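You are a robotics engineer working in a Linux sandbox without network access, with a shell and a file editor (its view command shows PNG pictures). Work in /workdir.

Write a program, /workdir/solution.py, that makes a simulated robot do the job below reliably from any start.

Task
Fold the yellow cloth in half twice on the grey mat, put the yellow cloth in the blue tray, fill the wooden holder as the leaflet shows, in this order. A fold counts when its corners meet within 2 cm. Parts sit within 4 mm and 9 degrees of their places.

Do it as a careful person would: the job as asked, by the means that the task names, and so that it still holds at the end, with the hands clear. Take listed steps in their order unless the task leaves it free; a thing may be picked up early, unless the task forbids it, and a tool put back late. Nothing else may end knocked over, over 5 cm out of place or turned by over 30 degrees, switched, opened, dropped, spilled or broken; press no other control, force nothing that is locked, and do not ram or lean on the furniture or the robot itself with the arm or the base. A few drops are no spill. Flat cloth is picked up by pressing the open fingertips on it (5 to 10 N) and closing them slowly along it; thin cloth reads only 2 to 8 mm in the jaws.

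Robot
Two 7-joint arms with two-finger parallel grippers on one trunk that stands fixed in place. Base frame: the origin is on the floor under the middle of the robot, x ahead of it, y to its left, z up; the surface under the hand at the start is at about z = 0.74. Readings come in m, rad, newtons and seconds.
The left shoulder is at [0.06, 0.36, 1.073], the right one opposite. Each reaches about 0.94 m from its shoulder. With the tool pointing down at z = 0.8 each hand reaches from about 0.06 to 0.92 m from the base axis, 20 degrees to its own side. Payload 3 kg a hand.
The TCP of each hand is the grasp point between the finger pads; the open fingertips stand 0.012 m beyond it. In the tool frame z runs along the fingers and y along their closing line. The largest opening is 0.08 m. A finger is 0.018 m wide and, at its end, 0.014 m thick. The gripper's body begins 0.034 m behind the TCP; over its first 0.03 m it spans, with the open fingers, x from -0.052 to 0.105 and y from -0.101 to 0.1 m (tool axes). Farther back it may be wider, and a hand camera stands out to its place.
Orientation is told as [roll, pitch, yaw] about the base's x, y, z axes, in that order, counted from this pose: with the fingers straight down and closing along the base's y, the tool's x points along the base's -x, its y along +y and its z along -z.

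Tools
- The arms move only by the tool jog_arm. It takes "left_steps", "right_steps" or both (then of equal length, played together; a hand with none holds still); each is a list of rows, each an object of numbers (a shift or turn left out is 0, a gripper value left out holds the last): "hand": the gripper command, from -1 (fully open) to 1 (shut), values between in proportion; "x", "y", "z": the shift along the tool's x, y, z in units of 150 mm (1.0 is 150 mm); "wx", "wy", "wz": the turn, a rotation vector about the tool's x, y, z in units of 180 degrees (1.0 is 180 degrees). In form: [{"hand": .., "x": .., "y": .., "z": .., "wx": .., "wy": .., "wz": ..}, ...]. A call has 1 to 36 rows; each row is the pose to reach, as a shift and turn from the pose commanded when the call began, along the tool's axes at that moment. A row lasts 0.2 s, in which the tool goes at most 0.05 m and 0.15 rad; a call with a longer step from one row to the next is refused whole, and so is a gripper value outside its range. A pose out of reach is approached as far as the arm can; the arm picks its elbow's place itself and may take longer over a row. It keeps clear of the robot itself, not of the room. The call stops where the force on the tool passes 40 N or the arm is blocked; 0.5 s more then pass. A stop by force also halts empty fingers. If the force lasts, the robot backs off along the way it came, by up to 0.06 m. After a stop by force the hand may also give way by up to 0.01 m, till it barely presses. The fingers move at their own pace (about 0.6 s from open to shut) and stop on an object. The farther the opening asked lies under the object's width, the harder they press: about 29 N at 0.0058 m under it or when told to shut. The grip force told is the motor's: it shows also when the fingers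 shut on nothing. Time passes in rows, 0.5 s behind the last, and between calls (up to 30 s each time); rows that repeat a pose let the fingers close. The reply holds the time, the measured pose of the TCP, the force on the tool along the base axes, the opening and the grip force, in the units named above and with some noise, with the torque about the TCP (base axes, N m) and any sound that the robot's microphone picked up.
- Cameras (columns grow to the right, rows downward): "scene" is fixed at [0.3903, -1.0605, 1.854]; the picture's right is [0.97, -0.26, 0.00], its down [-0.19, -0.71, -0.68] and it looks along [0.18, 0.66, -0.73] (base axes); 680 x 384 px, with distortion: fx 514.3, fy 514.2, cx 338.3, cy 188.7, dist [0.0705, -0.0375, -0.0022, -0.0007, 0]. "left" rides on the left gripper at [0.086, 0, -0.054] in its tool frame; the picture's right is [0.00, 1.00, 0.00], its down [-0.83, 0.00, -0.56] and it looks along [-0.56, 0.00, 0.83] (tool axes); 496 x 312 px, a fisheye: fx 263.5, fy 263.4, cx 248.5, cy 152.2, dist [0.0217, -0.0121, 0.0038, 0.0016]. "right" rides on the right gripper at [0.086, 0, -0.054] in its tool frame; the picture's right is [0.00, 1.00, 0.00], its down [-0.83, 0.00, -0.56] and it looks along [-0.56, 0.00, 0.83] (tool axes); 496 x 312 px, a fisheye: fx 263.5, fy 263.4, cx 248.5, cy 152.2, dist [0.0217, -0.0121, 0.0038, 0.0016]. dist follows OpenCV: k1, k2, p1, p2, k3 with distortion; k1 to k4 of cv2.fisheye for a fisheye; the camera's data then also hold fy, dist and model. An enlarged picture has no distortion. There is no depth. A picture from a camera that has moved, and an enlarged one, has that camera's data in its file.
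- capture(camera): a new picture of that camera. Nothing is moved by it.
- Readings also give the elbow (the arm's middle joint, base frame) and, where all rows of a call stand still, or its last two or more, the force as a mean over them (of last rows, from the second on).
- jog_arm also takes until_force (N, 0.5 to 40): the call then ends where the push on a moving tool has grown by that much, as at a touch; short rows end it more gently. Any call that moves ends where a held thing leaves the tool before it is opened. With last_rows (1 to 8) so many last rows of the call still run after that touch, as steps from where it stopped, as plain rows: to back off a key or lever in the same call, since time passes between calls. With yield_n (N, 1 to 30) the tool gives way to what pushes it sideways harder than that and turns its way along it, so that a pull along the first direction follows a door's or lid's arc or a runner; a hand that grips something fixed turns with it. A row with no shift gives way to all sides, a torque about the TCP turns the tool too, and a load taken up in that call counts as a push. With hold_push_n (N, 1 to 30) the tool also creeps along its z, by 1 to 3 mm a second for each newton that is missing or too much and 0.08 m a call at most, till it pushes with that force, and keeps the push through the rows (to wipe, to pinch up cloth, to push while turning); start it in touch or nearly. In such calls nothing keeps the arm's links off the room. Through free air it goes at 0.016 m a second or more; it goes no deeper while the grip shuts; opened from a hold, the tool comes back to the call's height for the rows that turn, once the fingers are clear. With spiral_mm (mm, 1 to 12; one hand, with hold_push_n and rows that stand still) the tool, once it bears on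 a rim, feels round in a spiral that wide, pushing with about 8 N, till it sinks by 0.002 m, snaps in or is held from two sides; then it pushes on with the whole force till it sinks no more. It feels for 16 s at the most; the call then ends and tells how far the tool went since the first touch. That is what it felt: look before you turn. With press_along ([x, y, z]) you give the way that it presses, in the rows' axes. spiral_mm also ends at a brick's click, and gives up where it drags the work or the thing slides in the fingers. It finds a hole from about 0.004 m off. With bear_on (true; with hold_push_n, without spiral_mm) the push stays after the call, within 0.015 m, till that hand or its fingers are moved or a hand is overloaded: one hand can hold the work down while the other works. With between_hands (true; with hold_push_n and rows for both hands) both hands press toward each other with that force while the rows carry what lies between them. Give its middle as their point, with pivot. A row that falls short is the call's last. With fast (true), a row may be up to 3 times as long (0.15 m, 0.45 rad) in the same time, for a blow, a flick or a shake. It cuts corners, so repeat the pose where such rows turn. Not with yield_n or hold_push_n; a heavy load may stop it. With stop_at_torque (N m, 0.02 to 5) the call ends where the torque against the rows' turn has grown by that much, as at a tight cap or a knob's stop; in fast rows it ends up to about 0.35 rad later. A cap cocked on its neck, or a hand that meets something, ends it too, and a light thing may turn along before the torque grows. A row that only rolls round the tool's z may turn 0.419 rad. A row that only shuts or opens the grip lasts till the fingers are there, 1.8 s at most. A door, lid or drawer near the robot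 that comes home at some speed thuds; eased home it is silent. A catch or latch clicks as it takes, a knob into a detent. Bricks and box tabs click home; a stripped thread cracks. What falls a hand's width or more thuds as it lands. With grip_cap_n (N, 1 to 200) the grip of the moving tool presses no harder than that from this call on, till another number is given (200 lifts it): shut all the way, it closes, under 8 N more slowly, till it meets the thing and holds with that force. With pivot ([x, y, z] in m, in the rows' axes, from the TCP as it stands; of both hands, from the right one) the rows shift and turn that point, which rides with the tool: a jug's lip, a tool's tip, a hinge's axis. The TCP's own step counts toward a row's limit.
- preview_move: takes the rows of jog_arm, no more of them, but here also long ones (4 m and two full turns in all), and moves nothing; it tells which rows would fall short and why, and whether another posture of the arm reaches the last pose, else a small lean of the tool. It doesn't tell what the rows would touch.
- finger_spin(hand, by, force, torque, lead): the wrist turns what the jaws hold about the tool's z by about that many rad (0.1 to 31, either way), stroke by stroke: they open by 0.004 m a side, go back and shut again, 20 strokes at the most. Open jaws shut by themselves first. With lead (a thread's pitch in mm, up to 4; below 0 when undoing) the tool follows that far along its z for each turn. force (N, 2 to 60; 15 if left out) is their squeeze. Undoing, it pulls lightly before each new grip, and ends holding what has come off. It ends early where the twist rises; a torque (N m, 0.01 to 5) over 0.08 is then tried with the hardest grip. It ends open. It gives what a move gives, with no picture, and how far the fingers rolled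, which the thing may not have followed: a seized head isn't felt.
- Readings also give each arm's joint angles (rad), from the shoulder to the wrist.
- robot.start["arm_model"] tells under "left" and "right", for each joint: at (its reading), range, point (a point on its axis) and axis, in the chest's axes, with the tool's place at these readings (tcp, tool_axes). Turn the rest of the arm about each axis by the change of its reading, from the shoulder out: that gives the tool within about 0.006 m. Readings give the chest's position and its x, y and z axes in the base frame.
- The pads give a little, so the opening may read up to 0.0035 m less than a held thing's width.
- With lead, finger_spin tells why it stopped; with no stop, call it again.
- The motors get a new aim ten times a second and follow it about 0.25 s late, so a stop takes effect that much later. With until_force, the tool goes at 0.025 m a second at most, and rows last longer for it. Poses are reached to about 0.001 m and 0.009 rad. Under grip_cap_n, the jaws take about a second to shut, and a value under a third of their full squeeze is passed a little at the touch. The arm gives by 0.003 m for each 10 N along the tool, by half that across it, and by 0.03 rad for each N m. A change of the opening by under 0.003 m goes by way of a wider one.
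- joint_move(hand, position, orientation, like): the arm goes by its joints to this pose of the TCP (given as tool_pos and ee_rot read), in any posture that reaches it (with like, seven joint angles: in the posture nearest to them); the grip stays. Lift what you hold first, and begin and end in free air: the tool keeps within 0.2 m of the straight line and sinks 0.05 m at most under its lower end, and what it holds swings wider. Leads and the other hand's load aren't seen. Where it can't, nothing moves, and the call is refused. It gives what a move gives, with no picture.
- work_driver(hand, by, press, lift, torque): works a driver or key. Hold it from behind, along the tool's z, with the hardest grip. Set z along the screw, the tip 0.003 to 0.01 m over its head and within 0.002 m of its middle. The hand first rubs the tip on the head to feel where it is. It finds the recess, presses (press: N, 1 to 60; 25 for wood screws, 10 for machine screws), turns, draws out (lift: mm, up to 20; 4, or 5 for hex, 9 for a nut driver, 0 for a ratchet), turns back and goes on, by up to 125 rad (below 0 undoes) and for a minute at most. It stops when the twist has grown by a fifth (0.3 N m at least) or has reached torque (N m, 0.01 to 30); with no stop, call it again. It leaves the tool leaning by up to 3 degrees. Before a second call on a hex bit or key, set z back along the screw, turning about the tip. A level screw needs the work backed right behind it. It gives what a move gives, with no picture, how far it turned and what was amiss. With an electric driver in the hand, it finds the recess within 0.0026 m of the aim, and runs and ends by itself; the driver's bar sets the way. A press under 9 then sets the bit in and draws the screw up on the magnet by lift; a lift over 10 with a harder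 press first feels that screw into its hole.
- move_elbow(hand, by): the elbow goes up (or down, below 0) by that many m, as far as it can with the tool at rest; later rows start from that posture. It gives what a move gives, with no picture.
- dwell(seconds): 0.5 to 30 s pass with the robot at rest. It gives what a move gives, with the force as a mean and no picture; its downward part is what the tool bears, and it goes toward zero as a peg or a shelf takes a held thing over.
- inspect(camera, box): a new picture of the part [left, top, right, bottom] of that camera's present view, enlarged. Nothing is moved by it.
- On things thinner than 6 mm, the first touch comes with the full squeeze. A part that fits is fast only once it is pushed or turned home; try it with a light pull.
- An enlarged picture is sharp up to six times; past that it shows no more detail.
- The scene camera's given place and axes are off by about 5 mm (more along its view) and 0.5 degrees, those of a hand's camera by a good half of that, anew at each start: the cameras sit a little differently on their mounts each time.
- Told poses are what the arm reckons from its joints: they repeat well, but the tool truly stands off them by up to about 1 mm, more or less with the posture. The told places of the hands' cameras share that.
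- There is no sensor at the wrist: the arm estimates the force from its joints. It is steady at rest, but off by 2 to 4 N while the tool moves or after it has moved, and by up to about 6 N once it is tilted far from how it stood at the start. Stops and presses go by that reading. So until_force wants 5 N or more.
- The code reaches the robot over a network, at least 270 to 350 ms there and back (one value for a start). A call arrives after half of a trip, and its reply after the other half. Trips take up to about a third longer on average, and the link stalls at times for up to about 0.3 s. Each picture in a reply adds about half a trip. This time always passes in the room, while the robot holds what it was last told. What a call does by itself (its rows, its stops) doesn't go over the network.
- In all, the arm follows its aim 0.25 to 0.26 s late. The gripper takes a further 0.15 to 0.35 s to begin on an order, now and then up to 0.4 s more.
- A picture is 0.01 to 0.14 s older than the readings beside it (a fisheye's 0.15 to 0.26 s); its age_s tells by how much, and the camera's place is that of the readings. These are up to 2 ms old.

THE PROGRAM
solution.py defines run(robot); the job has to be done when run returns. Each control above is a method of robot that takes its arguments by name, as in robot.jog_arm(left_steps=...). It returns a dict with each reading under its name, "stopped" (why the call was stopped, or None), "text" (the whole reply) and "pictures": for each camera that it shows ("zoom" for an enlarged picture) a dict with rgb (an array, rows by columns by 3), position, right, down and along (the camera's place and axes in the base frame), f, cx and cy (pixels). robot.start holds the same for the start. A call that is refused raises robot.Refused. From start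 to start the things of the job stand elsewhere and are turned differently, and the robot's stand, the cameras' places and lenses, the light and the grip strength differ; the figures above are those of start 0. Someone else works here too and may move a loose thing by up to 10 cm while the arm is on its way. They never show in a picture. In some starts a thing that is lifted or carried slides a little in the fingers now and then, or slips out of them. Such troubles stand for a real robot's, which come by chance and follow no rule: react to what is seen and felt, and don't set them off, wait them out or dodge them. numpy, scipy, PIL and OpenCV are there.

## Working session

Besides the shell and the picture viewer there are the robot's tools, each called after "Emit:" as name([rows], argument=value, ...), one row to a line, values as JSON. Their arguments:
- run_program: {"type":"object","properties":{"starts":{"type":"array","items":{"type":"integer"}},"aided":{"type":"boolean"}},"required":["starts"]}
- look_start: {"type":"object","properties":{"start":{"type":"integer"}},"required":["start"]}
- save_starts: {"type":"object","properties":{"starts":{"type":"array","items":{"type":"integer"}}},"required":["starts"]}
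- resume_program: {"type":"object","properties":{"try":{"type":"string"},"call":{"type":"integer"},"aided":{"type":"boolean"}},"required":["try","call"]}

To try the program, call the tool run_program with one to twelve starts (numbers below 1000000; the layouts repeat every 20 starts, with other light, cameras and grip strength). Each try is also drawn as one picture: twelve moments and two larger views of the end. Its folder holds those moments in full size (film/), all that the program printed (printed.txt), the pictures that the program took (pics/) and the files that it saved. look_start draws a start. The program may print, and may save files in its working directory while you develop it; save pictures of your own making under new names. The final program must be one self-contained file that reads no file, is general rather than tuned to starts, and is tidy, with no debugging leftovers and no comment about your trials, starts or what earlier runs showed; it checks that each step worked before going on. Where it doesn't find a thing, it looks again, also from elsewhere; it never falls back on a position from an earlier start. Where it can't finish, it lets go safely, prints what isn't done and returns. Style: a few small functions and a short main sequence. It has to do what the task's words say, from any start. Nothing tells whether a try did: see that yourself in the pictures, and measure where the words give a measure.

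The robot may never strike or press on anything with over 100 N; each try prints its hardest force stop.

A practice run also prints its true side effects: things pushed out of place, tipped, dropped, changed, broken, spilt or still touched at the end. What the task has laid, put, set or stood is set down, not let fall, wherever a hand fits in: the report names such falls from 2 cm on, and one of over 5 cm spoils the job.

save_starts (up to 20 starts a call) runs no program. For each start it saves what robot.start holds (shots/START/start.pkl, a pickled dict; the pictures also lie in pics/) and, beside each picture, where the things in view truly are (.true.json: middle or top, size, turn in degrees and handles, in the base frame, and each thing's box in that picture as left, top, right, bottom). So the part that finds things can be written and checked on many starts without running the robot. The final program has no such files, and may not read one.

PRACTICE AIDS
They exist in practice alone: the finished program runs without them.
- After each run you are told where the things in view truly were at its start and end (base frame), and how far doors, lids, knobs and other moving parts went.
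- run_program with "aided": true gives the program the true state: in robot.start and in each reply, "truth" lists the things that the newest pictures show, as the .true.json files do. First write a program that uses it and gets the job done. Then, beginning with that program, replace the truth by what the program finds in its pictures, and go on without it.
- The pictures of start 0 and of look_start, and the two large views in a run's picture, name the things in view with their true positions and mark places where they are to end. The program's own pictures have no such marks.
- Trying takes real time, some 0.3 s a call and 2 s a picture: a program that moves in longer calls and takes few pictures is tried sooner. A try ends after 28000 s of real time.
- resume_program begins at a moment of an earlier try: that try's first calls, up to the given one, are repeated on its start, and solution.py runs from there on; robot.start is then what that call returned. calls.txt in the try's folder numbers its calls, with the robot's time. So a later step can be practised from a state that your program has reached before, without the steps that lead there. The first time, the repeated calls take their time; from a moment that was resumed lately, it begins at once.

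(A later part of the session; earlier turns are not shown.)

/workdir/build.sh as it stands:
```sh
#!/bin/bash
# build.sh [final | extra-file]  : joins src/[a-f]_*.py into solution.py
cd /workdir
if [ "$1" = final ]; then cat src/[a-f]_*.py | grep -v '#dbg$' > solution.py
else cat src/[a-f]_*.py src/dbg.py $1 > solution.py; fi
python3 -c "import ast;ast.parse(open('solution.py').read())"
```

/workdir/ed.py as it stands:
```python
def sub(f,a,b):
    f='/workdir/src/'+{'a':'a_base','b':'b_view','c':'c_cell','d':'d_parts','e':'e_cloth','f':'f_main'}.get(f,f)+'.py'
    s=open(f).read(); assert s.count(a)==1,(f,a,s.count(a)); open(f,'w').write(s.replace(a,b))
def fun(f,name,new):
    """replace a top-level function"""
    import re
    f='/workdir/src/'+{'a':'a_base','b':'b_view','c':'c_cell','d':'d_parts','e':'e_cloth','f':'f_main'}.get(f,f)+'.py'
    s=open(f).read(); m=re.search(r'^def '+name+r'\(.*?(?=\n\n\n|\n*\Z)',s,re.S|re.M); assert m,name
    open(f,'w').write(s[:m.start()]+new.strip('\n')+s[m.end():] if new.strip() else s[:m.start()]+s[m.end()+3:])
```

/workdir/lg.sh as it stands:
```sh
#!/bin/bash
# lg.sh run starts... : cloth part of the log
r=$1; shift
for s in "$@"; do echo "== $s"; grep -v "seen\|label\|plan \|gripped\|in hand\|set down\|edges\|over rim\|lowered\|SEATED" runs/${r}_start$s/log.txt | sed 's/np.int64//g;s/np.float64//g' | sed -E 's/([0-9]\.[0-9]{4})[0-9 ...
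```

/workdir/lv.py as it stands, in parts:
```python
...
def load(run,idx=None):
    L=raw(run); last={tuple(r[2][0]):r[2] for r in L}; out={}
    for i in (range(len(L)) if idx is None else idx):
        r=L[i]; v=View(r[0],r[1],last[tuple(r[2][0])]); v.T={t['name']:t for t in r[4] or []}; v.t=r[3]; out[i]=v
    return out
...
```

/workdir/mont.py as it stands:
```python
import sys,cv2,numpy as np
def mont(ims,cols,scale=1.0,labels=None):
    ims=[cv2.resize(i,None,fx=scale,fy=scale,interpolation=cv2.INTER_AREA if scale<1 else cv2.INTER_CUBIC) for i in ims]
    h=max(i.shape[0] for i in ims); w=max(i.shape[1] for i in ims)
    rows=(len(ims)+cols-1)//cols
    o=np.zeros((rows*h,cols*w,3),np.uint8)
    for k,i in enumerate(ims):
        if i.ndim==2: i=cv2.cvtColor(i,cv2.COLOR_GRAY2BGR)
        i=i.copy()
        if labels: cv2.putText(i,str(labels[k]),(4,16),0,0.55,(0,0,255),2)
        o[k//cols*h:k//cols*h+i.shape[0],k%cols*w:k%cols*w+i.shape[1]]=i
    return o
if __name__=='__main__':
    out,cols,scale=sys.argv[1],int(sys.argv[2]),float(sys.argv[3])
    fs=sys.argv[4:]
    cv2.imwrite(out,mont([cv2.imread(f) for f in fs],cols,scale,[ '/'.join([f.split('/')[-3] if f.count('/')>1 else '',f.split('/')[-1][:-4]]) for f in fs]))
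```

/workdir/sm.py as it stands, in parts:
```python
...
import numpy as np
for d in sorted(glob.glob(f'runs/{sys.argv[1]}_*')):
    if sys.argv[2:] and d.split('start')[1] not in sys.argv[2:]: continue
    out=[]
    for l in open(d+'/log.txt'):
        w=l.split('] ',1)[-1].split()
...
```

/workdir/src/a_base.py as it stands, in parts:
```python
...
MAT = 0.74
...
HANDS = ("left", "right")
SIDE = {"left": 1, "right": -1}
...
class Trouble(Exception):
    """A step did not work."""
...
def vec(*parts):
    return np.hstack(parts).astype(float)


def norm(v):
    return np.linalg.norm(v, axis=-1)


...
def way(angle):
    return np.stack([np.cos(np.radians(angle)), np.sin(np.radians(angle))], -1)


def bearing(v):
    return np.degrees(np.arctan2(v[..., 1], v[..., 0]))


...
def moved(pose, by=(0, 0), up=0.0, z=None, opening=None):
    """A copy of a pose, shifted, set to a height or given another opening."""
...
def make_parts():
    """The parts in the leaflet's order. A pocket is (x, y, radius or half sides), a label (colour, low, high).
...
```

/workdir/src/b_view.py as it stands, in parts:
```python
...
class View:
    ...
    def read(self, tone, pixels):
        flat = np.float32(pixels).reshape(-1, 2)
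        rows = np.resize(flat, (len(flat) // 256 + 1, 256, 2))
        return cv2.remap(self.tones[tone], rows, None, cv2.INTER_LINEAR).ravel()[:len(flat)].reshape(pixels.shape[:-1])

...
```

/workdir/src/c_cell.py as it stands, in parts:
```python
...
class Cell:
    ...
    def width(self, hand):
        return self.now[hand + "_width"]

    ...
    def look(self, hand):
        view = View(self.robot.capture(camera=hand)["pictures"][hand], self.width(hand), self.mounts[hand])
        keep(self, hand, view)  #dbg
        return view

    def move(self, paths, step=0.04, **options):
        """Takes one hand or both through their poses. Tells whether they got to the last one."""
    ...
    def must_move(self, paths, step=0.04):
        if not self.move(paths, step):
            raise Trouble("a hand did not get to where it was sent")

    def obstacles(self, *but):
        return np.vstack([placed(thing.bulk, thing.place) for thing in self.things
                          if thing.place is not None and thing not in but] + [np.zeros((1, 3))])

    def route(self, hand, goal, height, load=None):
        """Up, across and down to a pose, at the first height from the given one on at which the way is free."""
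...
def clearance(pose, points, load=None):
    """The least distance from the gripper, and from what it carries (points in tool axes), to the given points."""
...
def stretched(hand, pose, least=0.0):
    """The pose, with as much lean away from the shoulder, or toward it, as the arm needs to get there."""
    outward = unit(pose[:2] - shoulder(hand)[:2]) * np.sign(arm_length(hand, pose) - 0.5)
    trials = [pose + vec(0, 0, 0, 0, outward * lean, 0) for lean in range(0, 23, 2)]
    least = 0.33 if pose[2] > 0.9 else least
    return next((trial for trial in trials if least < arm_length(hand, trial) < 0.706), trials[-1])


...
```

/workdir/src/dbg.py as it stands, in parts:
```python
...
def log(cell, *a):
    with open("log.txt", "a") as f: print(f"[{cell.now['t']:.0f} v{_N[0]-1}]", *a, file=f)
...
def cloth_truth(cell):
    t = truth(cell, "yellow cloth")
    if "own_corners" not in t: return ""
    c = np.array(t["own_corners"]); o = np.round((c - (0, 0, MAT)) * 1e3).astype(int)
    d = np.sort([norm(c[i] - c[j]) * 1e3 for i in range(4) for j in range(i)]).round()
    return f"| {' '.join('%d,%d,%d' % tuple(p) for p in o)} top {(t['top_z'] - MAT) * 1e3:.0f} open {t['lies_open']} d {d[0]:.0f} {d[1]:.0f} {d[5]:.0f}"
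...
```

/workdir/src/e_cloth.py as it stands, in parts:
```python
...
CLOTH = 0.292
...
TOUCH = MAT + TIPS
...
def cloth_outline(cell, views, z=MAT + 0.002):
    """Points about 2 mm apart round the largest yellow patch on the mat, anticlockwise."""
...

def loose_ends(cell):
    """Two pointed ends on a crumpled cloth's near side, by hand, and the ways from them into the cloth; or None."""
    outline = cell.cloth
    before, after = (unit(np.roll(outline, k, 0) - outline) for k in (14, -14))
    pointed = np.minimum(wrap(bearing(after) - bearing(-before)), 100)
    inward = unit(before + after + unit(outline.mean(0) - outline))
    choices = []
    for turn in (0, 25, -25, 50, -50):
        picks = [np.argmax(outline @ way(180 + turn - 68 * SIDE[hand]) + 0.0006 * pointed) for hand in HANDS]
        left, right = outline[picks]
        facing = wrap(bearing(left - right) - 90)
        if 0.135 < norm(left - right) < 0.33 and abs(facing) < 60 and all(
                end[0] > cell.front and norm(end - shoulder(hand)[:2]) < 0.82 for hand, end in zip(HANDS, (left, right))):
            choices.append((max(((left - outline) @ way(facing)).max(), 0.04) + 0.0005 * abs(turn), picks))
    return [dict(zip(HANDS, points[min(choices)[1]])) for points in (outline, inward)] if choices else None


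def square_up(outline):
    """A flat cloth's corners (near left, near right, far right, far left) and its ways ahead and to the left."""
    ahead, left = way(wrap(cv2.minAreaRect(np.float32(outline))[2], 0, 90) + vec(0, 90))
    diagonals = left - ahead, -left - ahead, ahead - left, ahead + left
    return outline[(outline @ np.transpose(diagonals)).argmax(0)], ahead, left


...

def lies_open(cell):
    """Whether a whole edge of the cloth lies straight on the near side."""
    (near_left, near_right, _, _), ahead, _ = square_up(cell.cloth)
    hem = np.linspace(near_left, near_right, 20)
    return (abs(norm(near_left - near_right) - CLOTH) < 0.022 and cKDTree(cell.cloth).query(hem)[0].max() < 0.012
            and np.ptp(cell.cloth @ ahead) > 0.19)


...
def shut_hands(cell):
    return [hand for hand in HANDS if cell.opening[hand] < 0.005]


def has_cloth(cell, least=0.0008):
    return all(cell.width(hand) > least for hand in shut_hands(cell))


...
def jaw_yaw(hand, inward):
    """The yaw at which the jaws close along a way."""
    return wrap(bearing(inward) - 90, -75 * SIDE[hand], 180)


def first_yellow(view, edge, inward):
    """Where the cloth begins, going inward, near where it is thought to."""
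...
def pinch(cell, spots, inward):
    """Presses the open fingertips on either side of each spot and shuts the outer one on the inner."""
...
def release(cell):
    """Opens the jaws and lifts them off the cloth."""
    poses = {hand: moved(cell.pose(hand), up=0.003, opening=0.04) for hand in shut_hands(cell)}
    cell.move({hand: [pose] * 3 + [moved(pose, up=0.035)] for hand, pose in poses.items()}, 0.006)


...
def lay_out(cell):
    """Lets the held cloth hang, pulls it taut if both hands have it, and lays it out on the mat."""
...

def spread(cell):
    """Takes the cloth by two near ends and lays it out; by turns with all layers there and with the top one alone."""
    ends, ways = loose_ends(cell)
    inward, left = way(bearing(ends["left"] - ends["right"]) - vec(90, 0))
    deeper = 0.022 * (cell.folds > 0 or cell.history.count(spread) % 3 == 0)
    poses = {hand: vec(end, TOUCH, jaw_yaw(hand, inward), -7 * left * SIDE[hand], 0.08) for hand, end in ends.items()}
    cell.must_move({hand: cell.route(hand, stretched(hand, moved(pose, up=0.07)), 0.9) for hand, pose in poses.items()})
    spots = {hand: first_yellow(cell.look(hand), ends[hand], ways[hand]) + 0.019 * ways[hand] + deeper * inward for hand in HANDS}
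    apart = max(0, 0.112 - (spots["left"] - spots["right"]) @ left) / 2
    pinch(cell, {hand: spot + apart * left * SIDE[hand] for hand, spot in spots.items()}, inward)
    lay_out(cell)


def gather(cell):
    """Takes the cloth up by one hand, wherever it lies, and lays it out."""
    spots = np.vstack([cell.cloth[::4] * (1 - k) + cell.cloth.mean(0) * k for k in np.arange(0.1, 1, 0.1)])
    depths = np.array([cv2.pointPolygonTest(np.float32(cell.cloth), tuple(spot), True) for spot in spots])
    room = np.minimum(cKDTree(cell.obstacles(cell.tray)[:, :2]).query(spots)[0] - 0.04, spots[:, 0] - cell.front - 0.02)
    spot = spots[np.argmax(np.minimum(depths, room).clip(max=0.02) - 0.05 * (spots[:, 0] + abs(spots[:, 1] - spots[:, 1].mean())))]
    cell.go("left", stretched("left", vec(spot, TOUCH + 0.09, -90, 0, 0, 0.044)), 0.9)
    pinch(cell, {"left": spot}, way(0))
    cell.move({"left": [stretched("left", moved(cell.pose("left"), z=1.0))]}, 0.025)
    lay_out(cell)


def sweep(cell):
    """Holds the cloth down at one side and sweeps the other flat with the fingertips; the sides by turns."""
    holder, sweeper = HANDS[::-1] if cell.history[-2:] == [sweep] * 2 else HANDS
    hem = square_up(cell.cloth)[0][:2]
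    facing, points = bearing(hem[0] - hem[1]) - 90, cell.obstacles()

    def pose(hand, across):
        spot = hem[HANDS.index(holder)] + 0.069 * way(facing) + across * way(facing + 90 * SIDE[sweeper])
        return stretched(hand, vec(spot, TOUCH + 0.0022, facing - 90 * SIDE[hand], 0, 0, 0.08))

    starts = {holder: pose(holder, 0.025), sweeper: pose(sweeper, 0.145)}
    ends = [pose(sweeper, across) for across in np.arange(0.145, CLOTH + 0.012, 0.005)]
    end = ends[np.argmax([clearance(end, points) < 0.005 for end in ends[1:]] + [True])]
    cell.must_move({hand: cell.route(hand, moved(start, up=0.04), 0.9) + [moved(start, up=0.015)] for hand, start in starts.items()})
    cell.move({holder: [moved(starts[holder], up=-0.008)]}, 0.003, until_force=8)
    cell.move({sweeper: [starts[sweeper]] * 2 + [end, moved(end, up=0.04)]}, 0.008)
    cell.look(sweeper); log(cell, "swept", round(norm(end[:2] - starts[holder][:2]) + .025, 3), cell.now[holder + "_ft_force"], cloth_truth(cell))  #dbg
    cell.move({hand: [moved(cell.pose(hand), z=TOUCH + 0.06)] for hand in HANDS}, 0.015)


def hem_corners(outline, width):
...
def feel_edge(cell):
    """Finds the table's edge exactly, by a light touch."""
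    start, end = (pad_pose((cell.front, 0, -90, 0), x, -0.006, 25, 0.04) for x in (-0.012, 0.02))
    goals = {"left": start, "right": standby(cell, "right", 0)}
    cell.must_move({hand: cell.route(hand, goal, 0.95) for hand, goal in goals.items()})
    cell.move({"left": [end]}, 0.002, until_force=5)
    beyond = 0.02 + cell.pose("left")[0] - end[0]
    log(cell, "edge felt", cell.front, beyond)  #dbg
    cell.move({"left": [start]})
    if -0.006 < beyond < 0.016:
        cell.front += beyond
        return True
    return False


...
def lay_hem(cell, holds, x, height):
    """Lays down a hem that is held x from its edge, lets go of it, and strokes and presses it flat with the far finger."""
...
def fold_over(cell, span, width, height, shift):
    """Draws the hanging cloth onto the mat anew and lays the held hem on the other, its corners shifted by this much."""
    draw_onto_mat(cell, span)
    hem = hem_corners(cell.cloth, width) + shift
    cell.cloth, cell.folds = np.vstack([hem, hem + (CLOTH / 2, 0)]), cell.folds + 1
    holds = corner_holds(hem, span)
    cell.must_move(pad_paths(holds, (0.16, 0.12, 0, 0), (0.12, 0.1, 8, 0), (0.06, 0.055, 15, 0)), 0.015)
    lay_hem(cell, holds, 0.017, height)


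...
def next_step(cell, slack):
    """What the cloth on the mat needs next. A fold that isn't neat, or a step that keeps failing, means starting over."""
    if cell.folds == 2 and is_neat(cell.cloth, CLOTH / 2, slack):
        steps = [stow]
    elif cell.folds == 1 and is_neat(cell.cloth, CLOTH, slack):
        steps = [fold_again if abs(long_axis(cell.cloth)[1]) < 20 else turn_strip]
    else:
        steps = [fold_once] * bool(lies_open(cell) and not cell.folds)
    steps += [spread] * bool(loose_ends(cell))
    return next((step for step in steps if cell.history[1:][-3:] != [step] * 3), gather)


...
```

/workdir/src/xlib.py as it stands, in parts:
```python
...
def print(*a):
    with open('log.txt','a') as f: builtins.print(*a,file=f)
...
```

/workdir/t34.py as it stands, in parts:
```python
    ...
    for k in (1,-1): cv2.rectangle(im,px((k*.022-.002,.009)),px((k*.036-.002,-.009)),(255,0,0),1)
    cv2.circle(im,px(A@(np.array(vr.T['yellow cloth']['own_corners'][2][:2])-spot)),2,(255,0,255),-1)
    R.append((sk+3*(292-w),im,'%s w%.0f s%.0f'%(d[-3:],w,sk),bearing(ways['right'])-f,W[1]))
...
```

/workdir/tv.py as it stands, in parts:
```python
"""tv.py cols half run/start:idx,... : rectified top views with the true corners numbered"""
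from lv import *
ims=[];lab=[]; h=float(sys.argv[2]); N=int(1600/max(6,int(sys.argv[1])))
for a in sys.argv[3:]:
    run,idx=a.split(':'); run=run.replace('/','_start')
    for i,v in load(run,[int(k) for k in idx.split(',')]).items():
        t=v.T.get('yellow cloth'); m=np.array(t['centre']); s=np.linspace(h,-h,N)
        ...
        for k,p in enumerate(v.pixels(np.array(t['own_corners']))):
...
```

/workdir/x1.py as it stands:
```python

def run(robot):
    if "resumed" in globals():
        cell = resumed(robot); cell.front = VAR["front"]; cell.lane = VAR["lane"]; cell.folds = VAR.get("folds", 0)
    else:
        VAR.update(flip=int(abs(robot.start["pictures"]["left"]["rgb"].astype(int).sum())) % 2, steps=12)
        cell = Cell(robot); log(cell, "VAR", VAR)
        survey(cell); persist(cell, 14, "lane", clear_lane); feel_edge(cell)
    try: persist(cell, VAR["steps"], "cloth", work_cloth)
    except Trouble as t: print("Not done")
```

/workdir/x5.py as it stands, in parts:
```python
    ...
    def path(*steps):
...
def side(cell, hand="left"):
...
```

```bash
cd /workdir; python3 sm.py 047; cat > t36.py <<'E'
import sys,glob,re,os
a=[]
for d in sorted(glob.glob(f'runs/{sys.argv[1]}_*')):
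    L=open(d+'/log.txt').readlines(); vi=lambda l:int(l.split(']')[0].split('v')[1])
    for i,l in enumerate(L):
        if 'STEP '+sys.argv[2] in l:
            p=[x for x in L[:i] if 'LOOK' in x][-1]; n=[x for x in L[i:] if 'LOOK' in x]
            if n: a.append(d[5:].replace('_start','/')+f':{vi(p)},{vi(n[0])}')
os.system('python3 tv.py 8 0.2 '+' '.join(a))
E
python3 t36.py 047 sweep; grep -h "swept\|PINCH" runs/047_*/log.txt | cut -c1-90
```

```text
2281 v12:o0.33 SP v17:o0.71 SW v19:o0.75
2282 v12:o0.34 SP v17:o0.66 SW v19:o0.61
2286 STOP@41 !cleaner_bottle_slipped v20:o0.31 SP v25:o0.78 SW v27:o0.9
2287 v9:o0.29 SP v14:o0.82 SW v16:o0.83
2288 v12:o0.32 SP v17:o0.72 SW v19:o0.87
2291 STOP@42 !cleaner_bottle_slipped STOP@66 !cleaner_bottle_slipped v13:o0.33 SP v18:o0.87 SW v20:o0.89
2292 v15:o0.27 SP !pinch_missed_the_cloth
2298 STOP@66 !deburring_stone_slipped STOP@154 !oil_bottle_slipped v19:o0.3 SP v27:o0.84 SW v29:o0.84
2299 v12:o0.31 SP v17:o0.9 SW v19:o0.9
2302 v12:o0.34 SP STOP@112 v17:o0.68 SW v20:o0.69
2306 v18:o0.31 SP v23:o0.82 SW v25:o0.85
2312 v15:o0.27 SP v20:o0.75 SW v22:o0.77
[111 v14] PINCH [0.0025, 0.0028] | 686,51,1 730,-3,1 602,-75,41 621,148,41 top 57 open 0.2
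[170 v18] swept 0.3 [1.2, -2.2, 1.8] | 507,183,1 560,-105,10 706,-65,30 703,211,3 top 43 o
[111 v14] PINCH [0.003, 0.0023] | 790,141,4 832,84,1 711,69,20 726,241,38 top 57 open 0.3 
[173 v18] swept 0.3 [1.0, -0.6, 0.3] | 619,180,1 660,29,1 837,-82,3 823,160,2 top 38 open 
[199 v22] PINCH [0.0031, 0.0026] | 641,116,1 698,64,1 629,-27,38 547,167,43 top 72 open 0.
[262 v26] swept 0.3 [-0.3, -0.3, 0.1] | 471,117,1 536,-169,10 764,-127,9 713,165,4 top 15 
[81 v11] PINCH [0.0025, 0.0032] | 721,131,4 766,77,1 660,44,39 642,205,41 top 64 open 0.25
[153 v15] swept 0.295 [-1.0, -0.4, 0.3] | 563,234,1 616,-54,10 819,-6,19 805,258,5 top 31 
[110 v14] PINCH [0.0029, 0.0025] | 726,77,1 780,31,1 666,-42,46 665,170,43 top 60 open 0.2
[169 v18] swept 0.28 [0.0, -0.3, 2.0] | 570,137,1 630,-149,11 840,-112,22 814,175,3 top 25
[130 v15] PINCH [0.0023, 0.0025] | 694,141,3 770,111,1 691,10,54 605,184,41 top 61 open 0.
[197 v19] swept 0.3 [-0.4, 2.0, 0.4] | 509,197,4 550,-93,8 782,-67,28 754,221,6 top 28 ope
[142 v17] PINCH [0.0008, 0.0031] | 729,64,2 762,8,1 652,-12,60 661,157,50 top 69 open 0.25
[221 v24] PINCH [0.0028, 0.0031] | 777,193,1 814,129,1 695,110,40 718,295,42 top 65 open 0
[286 v28] swept 0.3 [-0.2, -1.7, 1.6] | 562,245,1 614,-44,10 830,-15,13 783,275,3 top 21 o
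[114 v14] PINCH [0.002, 0.0027] | 670,147,1 726,101,1 612,56,17 608,227,65 top 65 open 0.2
[178 v18] swept 0.3 [-0.3, -0.1, 0.7] | 546,266,2 538,-26,11 772,-32,5 828,224,7 top 22 op
[110 v14] PINCH [0.0022, 0.003] | 790,140,4 832,84,1 689,70,36 727,242,41 top 57 open 0.29
[175 v18] swept 0.3 [-1.0, -1.1, -0.3] | 610,92,1 643,-71,1 851,-121,1 851,118,4 top 46 op
[162 v20] PINCH [0.0023, 0.0023] | 641,116,1 698,64,1 627,-27,37 547,167,43 top 71 open 0.
[223 v24] swept 0.3 [-0.1, -1.2, 0.9] | 475,109,1 543,-176,8 728,-129,25 719,159,6 top 28 
[142 v17] PINCH [0.0023, 0.0035] | 727,65,1 762,9,1 653,-8,58 659,162,31 top 66 open 0.23 
[214 v21] swept 0.295 [-0.8, 2.5, 2.3] | 534,89,4 588,-195,10 713,-103,4 757,125,14 top 32
```

View /workdir/v/a.png

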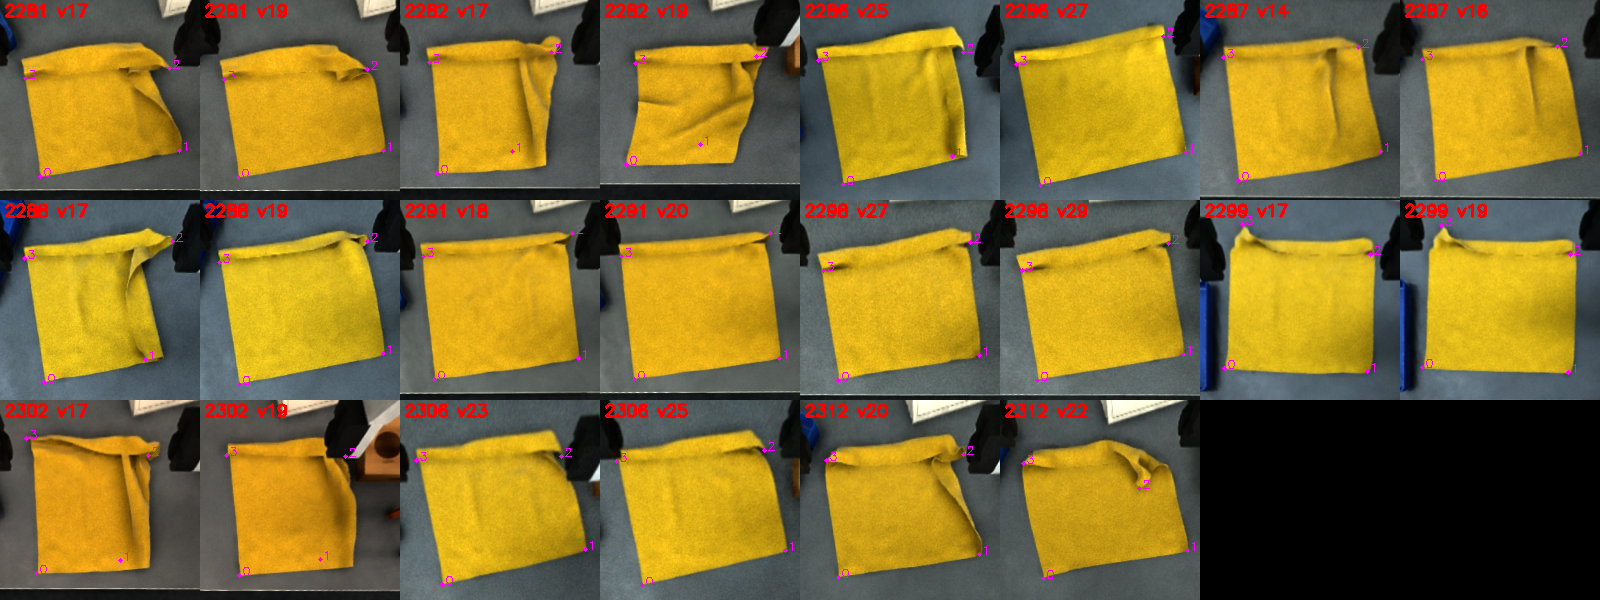

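```bash
cd /workdir && cat > t37.py <<'E'
from lv import *
import re,os
class K: pass
cell=K(); cell.parts=make_parts(); cell.parts[0].place=vec(.5,-.9,.8,0,0,0)
if not os.path.exists('heaps.pkl'):
    H={}
    for d in sorted(glob.glob('runs/04[2367]_*')+glob.glob('runs/037_*')):
        L=open(d+'/log.txt').readlines(); vi=lambda l:int(l.split(']')[0].split('v')[1])
        e=[l for l in L if 'edge felt' in l][0].split(); cell.front=(float(e[-2])+float(e[-1]))
        a=vi([l for l in L if 'LOOK' in l][0]); v=load(d[5:],[a])[a]
        H[d[-4:]]=(cell.front,cloth_outline(cell,[v]),np.array(v.T['yellow cloth']['own_corners']))
    pickle.dump(H,open('heaps.pkl','wb'))
H=pickle.load(open('heaps.pkl','rb'))
src=open('src/e_cloth.py').read(); src=src[src.index('def loose_ends'):src.index('def square_up')]
for cap,ang in((100,68),(75,68),(75,75),(65,75)):
    exec(re.sub(r'\)\), \d+\)',')), %d)'%cap,src,1).replace('68 *','%d *'%ang)); o=[]
    for k,(cell.front,cell.cloth,c) in sorted(H.items(),key=lambda k:int(k[0])%20):
        e,w=loose_ends(cell); d=norm(e['left']-c[3,:2])*1e3,norm(e['right']-c[2,:2])*1e3
        if max(d)>9: o.append('%d:%.0f,%.0f'%(int(k)%20,*d))
    print(cap,ang,len(H),' '.join(o))
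E
python3 t37.py; W=200 ./lg.sh 047 2302 | grep -i stop
```

```text
100 68 60 0:50,9 0:55,7 0:54,10 0:51,6 1:3,15 1:4,16 1:3,14 1:4,15 2:5,35 2:3,34 2:3,34 2:3,33 2:3,35 5:5,16 5:4,16 7:1,14 7:2,12 7:3,13 7:3,13 8:5,16 8:2,15 8:3,16 8:4,16 10:2,15 10:3,13 10:2,11 12:3,14 12:4,14 12:4,15 12:4,15 12:3,14 19:2,14 19:2,13 19:5,15
75 68 60 0:50,15 0:48,15 0:49,13 0:48,15 1:3,15 1:4,16 1:3,14 1:4,15 2:4,35 2:3,34 2:3,34 2:3,33 2:3,35 5:6,16 5:4,16 7:1,14 7:2,12 7:3,13 7:3,13 8:4,16 8:2,15 8:3,16 8:4,16 10:2,15 10:3,13 10:2,11 12:1,14 12:4,14 12:4,15 12:4,15 12:3,14 13:3,10 18:3,12 18:1,17 18:4,14 19:2,14 19:2,13 19:5,15
75 75 60 0:4,15 0:3,15 0:4,13 0:1,15 1:3,15 1:4,16 1:3,14 1:4,15 2:4,35 2:3,34 2:3,34 2:3,33 2:3,35 5:6,16 5:4,16 7:1,14 7:2,12 7:3,13 7:3,10 8:4,18 8:2,15 8:3,16 8:4,16 10:2,15 10:3,13 10:2,11 12:1,14 12:4,14 12:4,15 12:4,15 12:3,14 13:3,10 13:3,12 18:3,12 18:1,17 18:4,24 19:2,14 19:2,13 19:5,15
65 75 60 0:4,18 0:3,19 0:4,16 0:1,15 1:3,15 1:4,15 1:3,14 1:4,15 2:4,35 2:3,34 2:3,34 2:3,33 2:3,35 5:6,16 5:4,16 7:1,14 7:2,12 7:3,13 7:3,10 8:4,18 8:2,15 8:3,16 8:4,16 10:2,15 10:3,13 10:2,11 12:1,14 12:4,14 12:4,15 12:4,15 12:3,14 13:3,10 13:3,12 18:3,22 18:1,22 18:4,24 19:2,14 19:2,13 19:5,15
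[112 v14] STOP stopped in row 2 (left hand): the arm was blocked (arm near the other arm); the commanded pose is now the measured one/workdir/t37.py:16: DeprecationWarning: 'count' is passed as positional argument
  exec(re.sub(r'\)\), \d+\)',')), %d)'%cap,src,1).replace('68 *','%d *'%ang)); o=[]
```

```bash
cd /workdir && cat >> t37.py <<'E'
ims={};
for n,(cap,ang) in enumerate(((100,68),(100,82),(85,78))):
    exec(re.sub(r'\)\), \d+\)',')), %d)'%cap,src,count=1).replace('68 *','%d *'%ang)); o=[]
    for k,(cell.front,cell.cloth,c) in sorted(H.items(),key=lambda k:int(k[0])%20):
        e,w=loose_ends(cell); d=norm(e['left']-c[3,:2])*1e3,norm(e['right']-c[2,:2])*1e3
        if max(d)>9: o.append('%d:%.0f,%.0f'%(int(k)%20,*d))
        if k!=max(j for j in H if int(j)%20==int(k)%20): continue
        m=cell.cloth.mean(0); px=lambda p:np.int32((m-p[...,:2])[...,::-1]*1000+(120,90))
        im=ims.setdefault(k,np.full((240,240,3),90,np.uint8))
        if n==0:
            cv2.fillPoly(im,[px(cell.cloth)],(60,190,230))
            for p in c[2:]: cv2.circle(im,px(p),3,(255,0,255),-1)
        for h in HANDS: cv2.arrowedLine(im,px(e[h]),px(e[h]+w[h]*(.03-.007*n)),[(255,0,0),(0,0,255),(0,120,0)][n],1)
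    print(cap,ang,' '.join(o))
cv2.imwrite('v/a.png',mont(list(ims.values()),7,.95,list(ims)))
E
python3 t37.py 2>&1 | tail -2
```

```text
100 82 0:4,9 0:3,10 0:1,9 1:3,15 1:4,16 1:3,14 1:4,15 2:5,35 2:3,34 2:3,34 2:3,33 2:3,35 5:5,19 5:4,16 7:1,14 7:2,12 7:3,13 7:3,10 8:5,18 8:2,15 8:3,16 8:4,16 10:2,15 10:3,13 10:2,11 12:3,14 12:4,14 12:4,15 12:4,15 12:3,14 13:3,10 19:2,14 19:2,13 19:5,15
85 78 0:4,15 0:2,11 0:3,13 0:1,13 1:3,15 1:4,16 1:3,14 1:4,15 2:5,35 2:3,34 2:3,34 2:3,33 2:3,35 5:5,16 5:4,16 7:1,14 7:2,12 7:3,13 7:3,10 8:5,18 8:2,15 8:3,16 8:4,16 10:2,15 10:3,13 10:2,11 12:3,14 12:4,14 12:4,15 12:4,15 12:3,14 13:3,10 13:3,12 18:4,10 19:2,14 19:2,13 19:5,15
```

View /workdir/v/a.png

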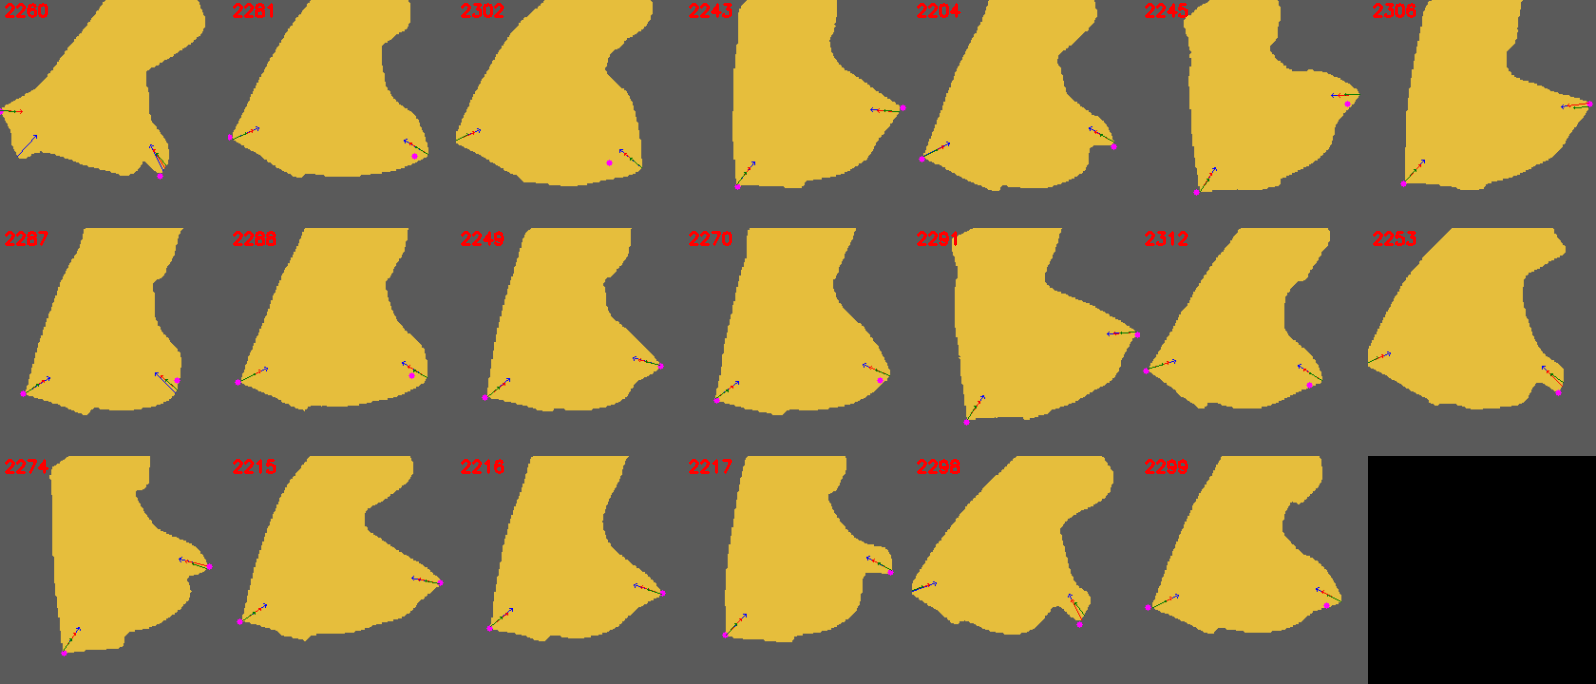

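```bash
cd /workdir && cat > p.py <<'E'
from ed import *
sub('e','bearing(-before)), 100)','bearing(-before)), 85)')
sub('e','turn - 68 * SIDE','turn - 77 * SIDE')
fun('e','lies_open','''def lies_open(cell, slack):
    """Whether a whole edge of the cloth lies straight on the near side."""
    (near_left, near_right, _, _), ahead, _ = square_up(cell.cloth)
    hem = np.linspace(near_left, near_right, 20)
    return (abs(norm(near_left - near_right) - CLOTH) < slack and cKDTree(cell.cloth).query(hem)[0].max() < 0.6 * slack
            and np.ptp(cell.cloth @ ahead) > 0.19 and not cell.folds)
''')
fun('e','pinch','''def pinch(cell, spots, inward, lean=0):
    """Presses the open fingertips on either side of each spot, shuts the outer one on the inner, and lifts."""
    yaws = {hand: jaw_yaw(hand, inward) for hand in spots}
    poses = {hand: stretched(hand, vec(spot - 0.002 * inward, TOUCH, yaws[hand], 1.7 * inward + lean * way(yaws[hand]), 0.044))
             for hand, spot in spots.items()}
    cell.must_move({hand: [moved(pose, up=0.05)] * 3 + [moved(pose, up=0.02)] for hand, pose in poses.items()}, 0.025)
    cell.move({hand: [moved(pose, up=-0.01)] for hand, pose in poses.items()}, 0.003, until_force=6)
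    poses = {hand: moved(pose, z=cell.pose(hand)[2]) for hand, pose in poses.items()}
    cell.move({hand: [pose] * 3 + [moved(pose, 0.022 * inward, opening=0)] * 3 for hand, pose in poses.items()},
              0.0025, hold_push_n=7)
    if cell.now["stopped"]:
        raise Trouble("the pinch was stopped")
    cell.move({hand: [moved(cell.pose(hand), up=0.04)] for hand in spots}, 0.01)
    log(cell, "PINCH", [cell.width(hand) for hand in spots], cloth_truth(cell))  #dbg


def check_pinch(cell):
    """Puts the cloth back if a hand has missed it."""
    if not has_cloth(cell):
        cell.move({hand: [moved(cell.pose(hand), up=-0.025)] for hand in shut_hands(cell)}, 0.01)
        release(cell)
        raise Trouble("the pinch missed the cloth")
''')
fun('e','spread','''def spread(cell):
    """Takes the cloth by two near ends and lays it out; by turns with all layers there and with the top one alone."""
    ends, ways = loose_ends(cell)
    inward, left = way(bearing(ends["left"] - ends["right"]) - vec(90, 0))
    deeper = 0.022 * (cell.folds > 0 or cell.history.count(spread) % 3 == 0)
    above = {hand: stretched(hand, vec(end, TOUCH + 0.07, jaw_yaw(hand, inward), -7 * left * SIDE[hand], 0.08))
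             for hand, end in ends.items()}
    hands, spots = HANDS, {}
    for height, lean in ((0.9, 7), (MAT, 3)):
        cell.must_move({hand: cell.route(hand, above[hand], height) for hand in hands})
        for hand in hands:
            spots[hand] = first_yellow(cell.look(hand), ends[hand], ways[hand]) + 0.019 * ways[hand] + deeper * inward
        apart = max(0, 0.112 - (spots["left"] - spots["right"]) @ left) / len(hands)
        spots.update({hand: spots[hand] + apart * left * SIDE[hand] for hand in hands})
        pinch(cell, {hand: spots[hand] for hand in hands}, inward, lean)
        hands = [hand for hand in HANDS if cell.width(hand) < 0.0012]
        if not hands:
            break
    check_pinch(cell)
    lay_out(cell)
''')
sub('e','''    pinch(cell, {"left": spot}, way(0))
''','''    pinch(cell, {"left": spot}, way(0))
    check_pinch(cell)
''')
fun('e','sweep','''def sweep(cell):
    """Holds the cloth down at one side and sweeps the other flat with the fingertips; the sides by turns."""
    still, moving = HANDS[::-1] if cell.history[-2:] == [sweep] * 2 else HANDS
    hem = square_up(cell.cloth)[0][:2]
    facing, points = bearing(hem[0] - hem[1]) - 90, cell.obstacles()

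    def pose(hand, across):
        spot = hem[HANDS.index(still)] + 0.069 * way(facing) + across * way(facing + 90 * SIDE[moving])
        return stretched(hand, vec(spot, TOUCH + 0.0022, facing - 90 * SIDE[hand], 0, 0, 0.08))

    starts = {still: pose(still, 0.02), moving: pose(moving, 0.14)}
    ends = [pose(moving, across) for across in np.arange(0.14, CLOTH + 0.012, 0.005)]
    end = ends[np.argmax([clearance(end, points) < 0.005 for end in ends[1:]] + [True])]
    cell.must_move({hand: cell.route(hand, moved(start, up=0.04), 0.9) + [moved(start, up=0.012)] for hand, start in starts.items()})
    cell.move({still: [moved(starts[still], up=-0.008)]}, 0.003, until_force=5)
    cell.move({still: [cell.pose(still)] * 5}, hold_push_n=10, bear_on=True)
    cell.move({moving: [starts[moving]] * 2 + [end, moved(end, up=0.04)]}, 0.008)
    log(cell, "swept", round(norm(end[:2] - starts[still][:2]) + .02, 3), cell.now[still + "_ft_force"])  #dbg
    cell.move({hand: [moved(cell.pose(hand), z=TOUCH + 0.06)] for hand in HANDS}, 0.015)
''')
sub('e','lay_hem(cell, holds, 0.017, height)','lay_hem(cell, holds, 0.014, height)')
sub('e','''    else:
        steps = [fold_once] * bool(lies_open(cell) and not cell.folds)
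''','''    elif lies_open(cell, 0.02) and spread not in cell.history[-1:]:
        steps = [fold_once]
    else:
        steps = [sweep] * bool(lies_open(cell, 0.1) and spread in cell.history[-2:])
''')
E
PYTHONPATH=. python3 p.py; sed -i 's/steps=12/steps=14/' x1.py; ./build.sh x1.py
```

```text
(no output)
```

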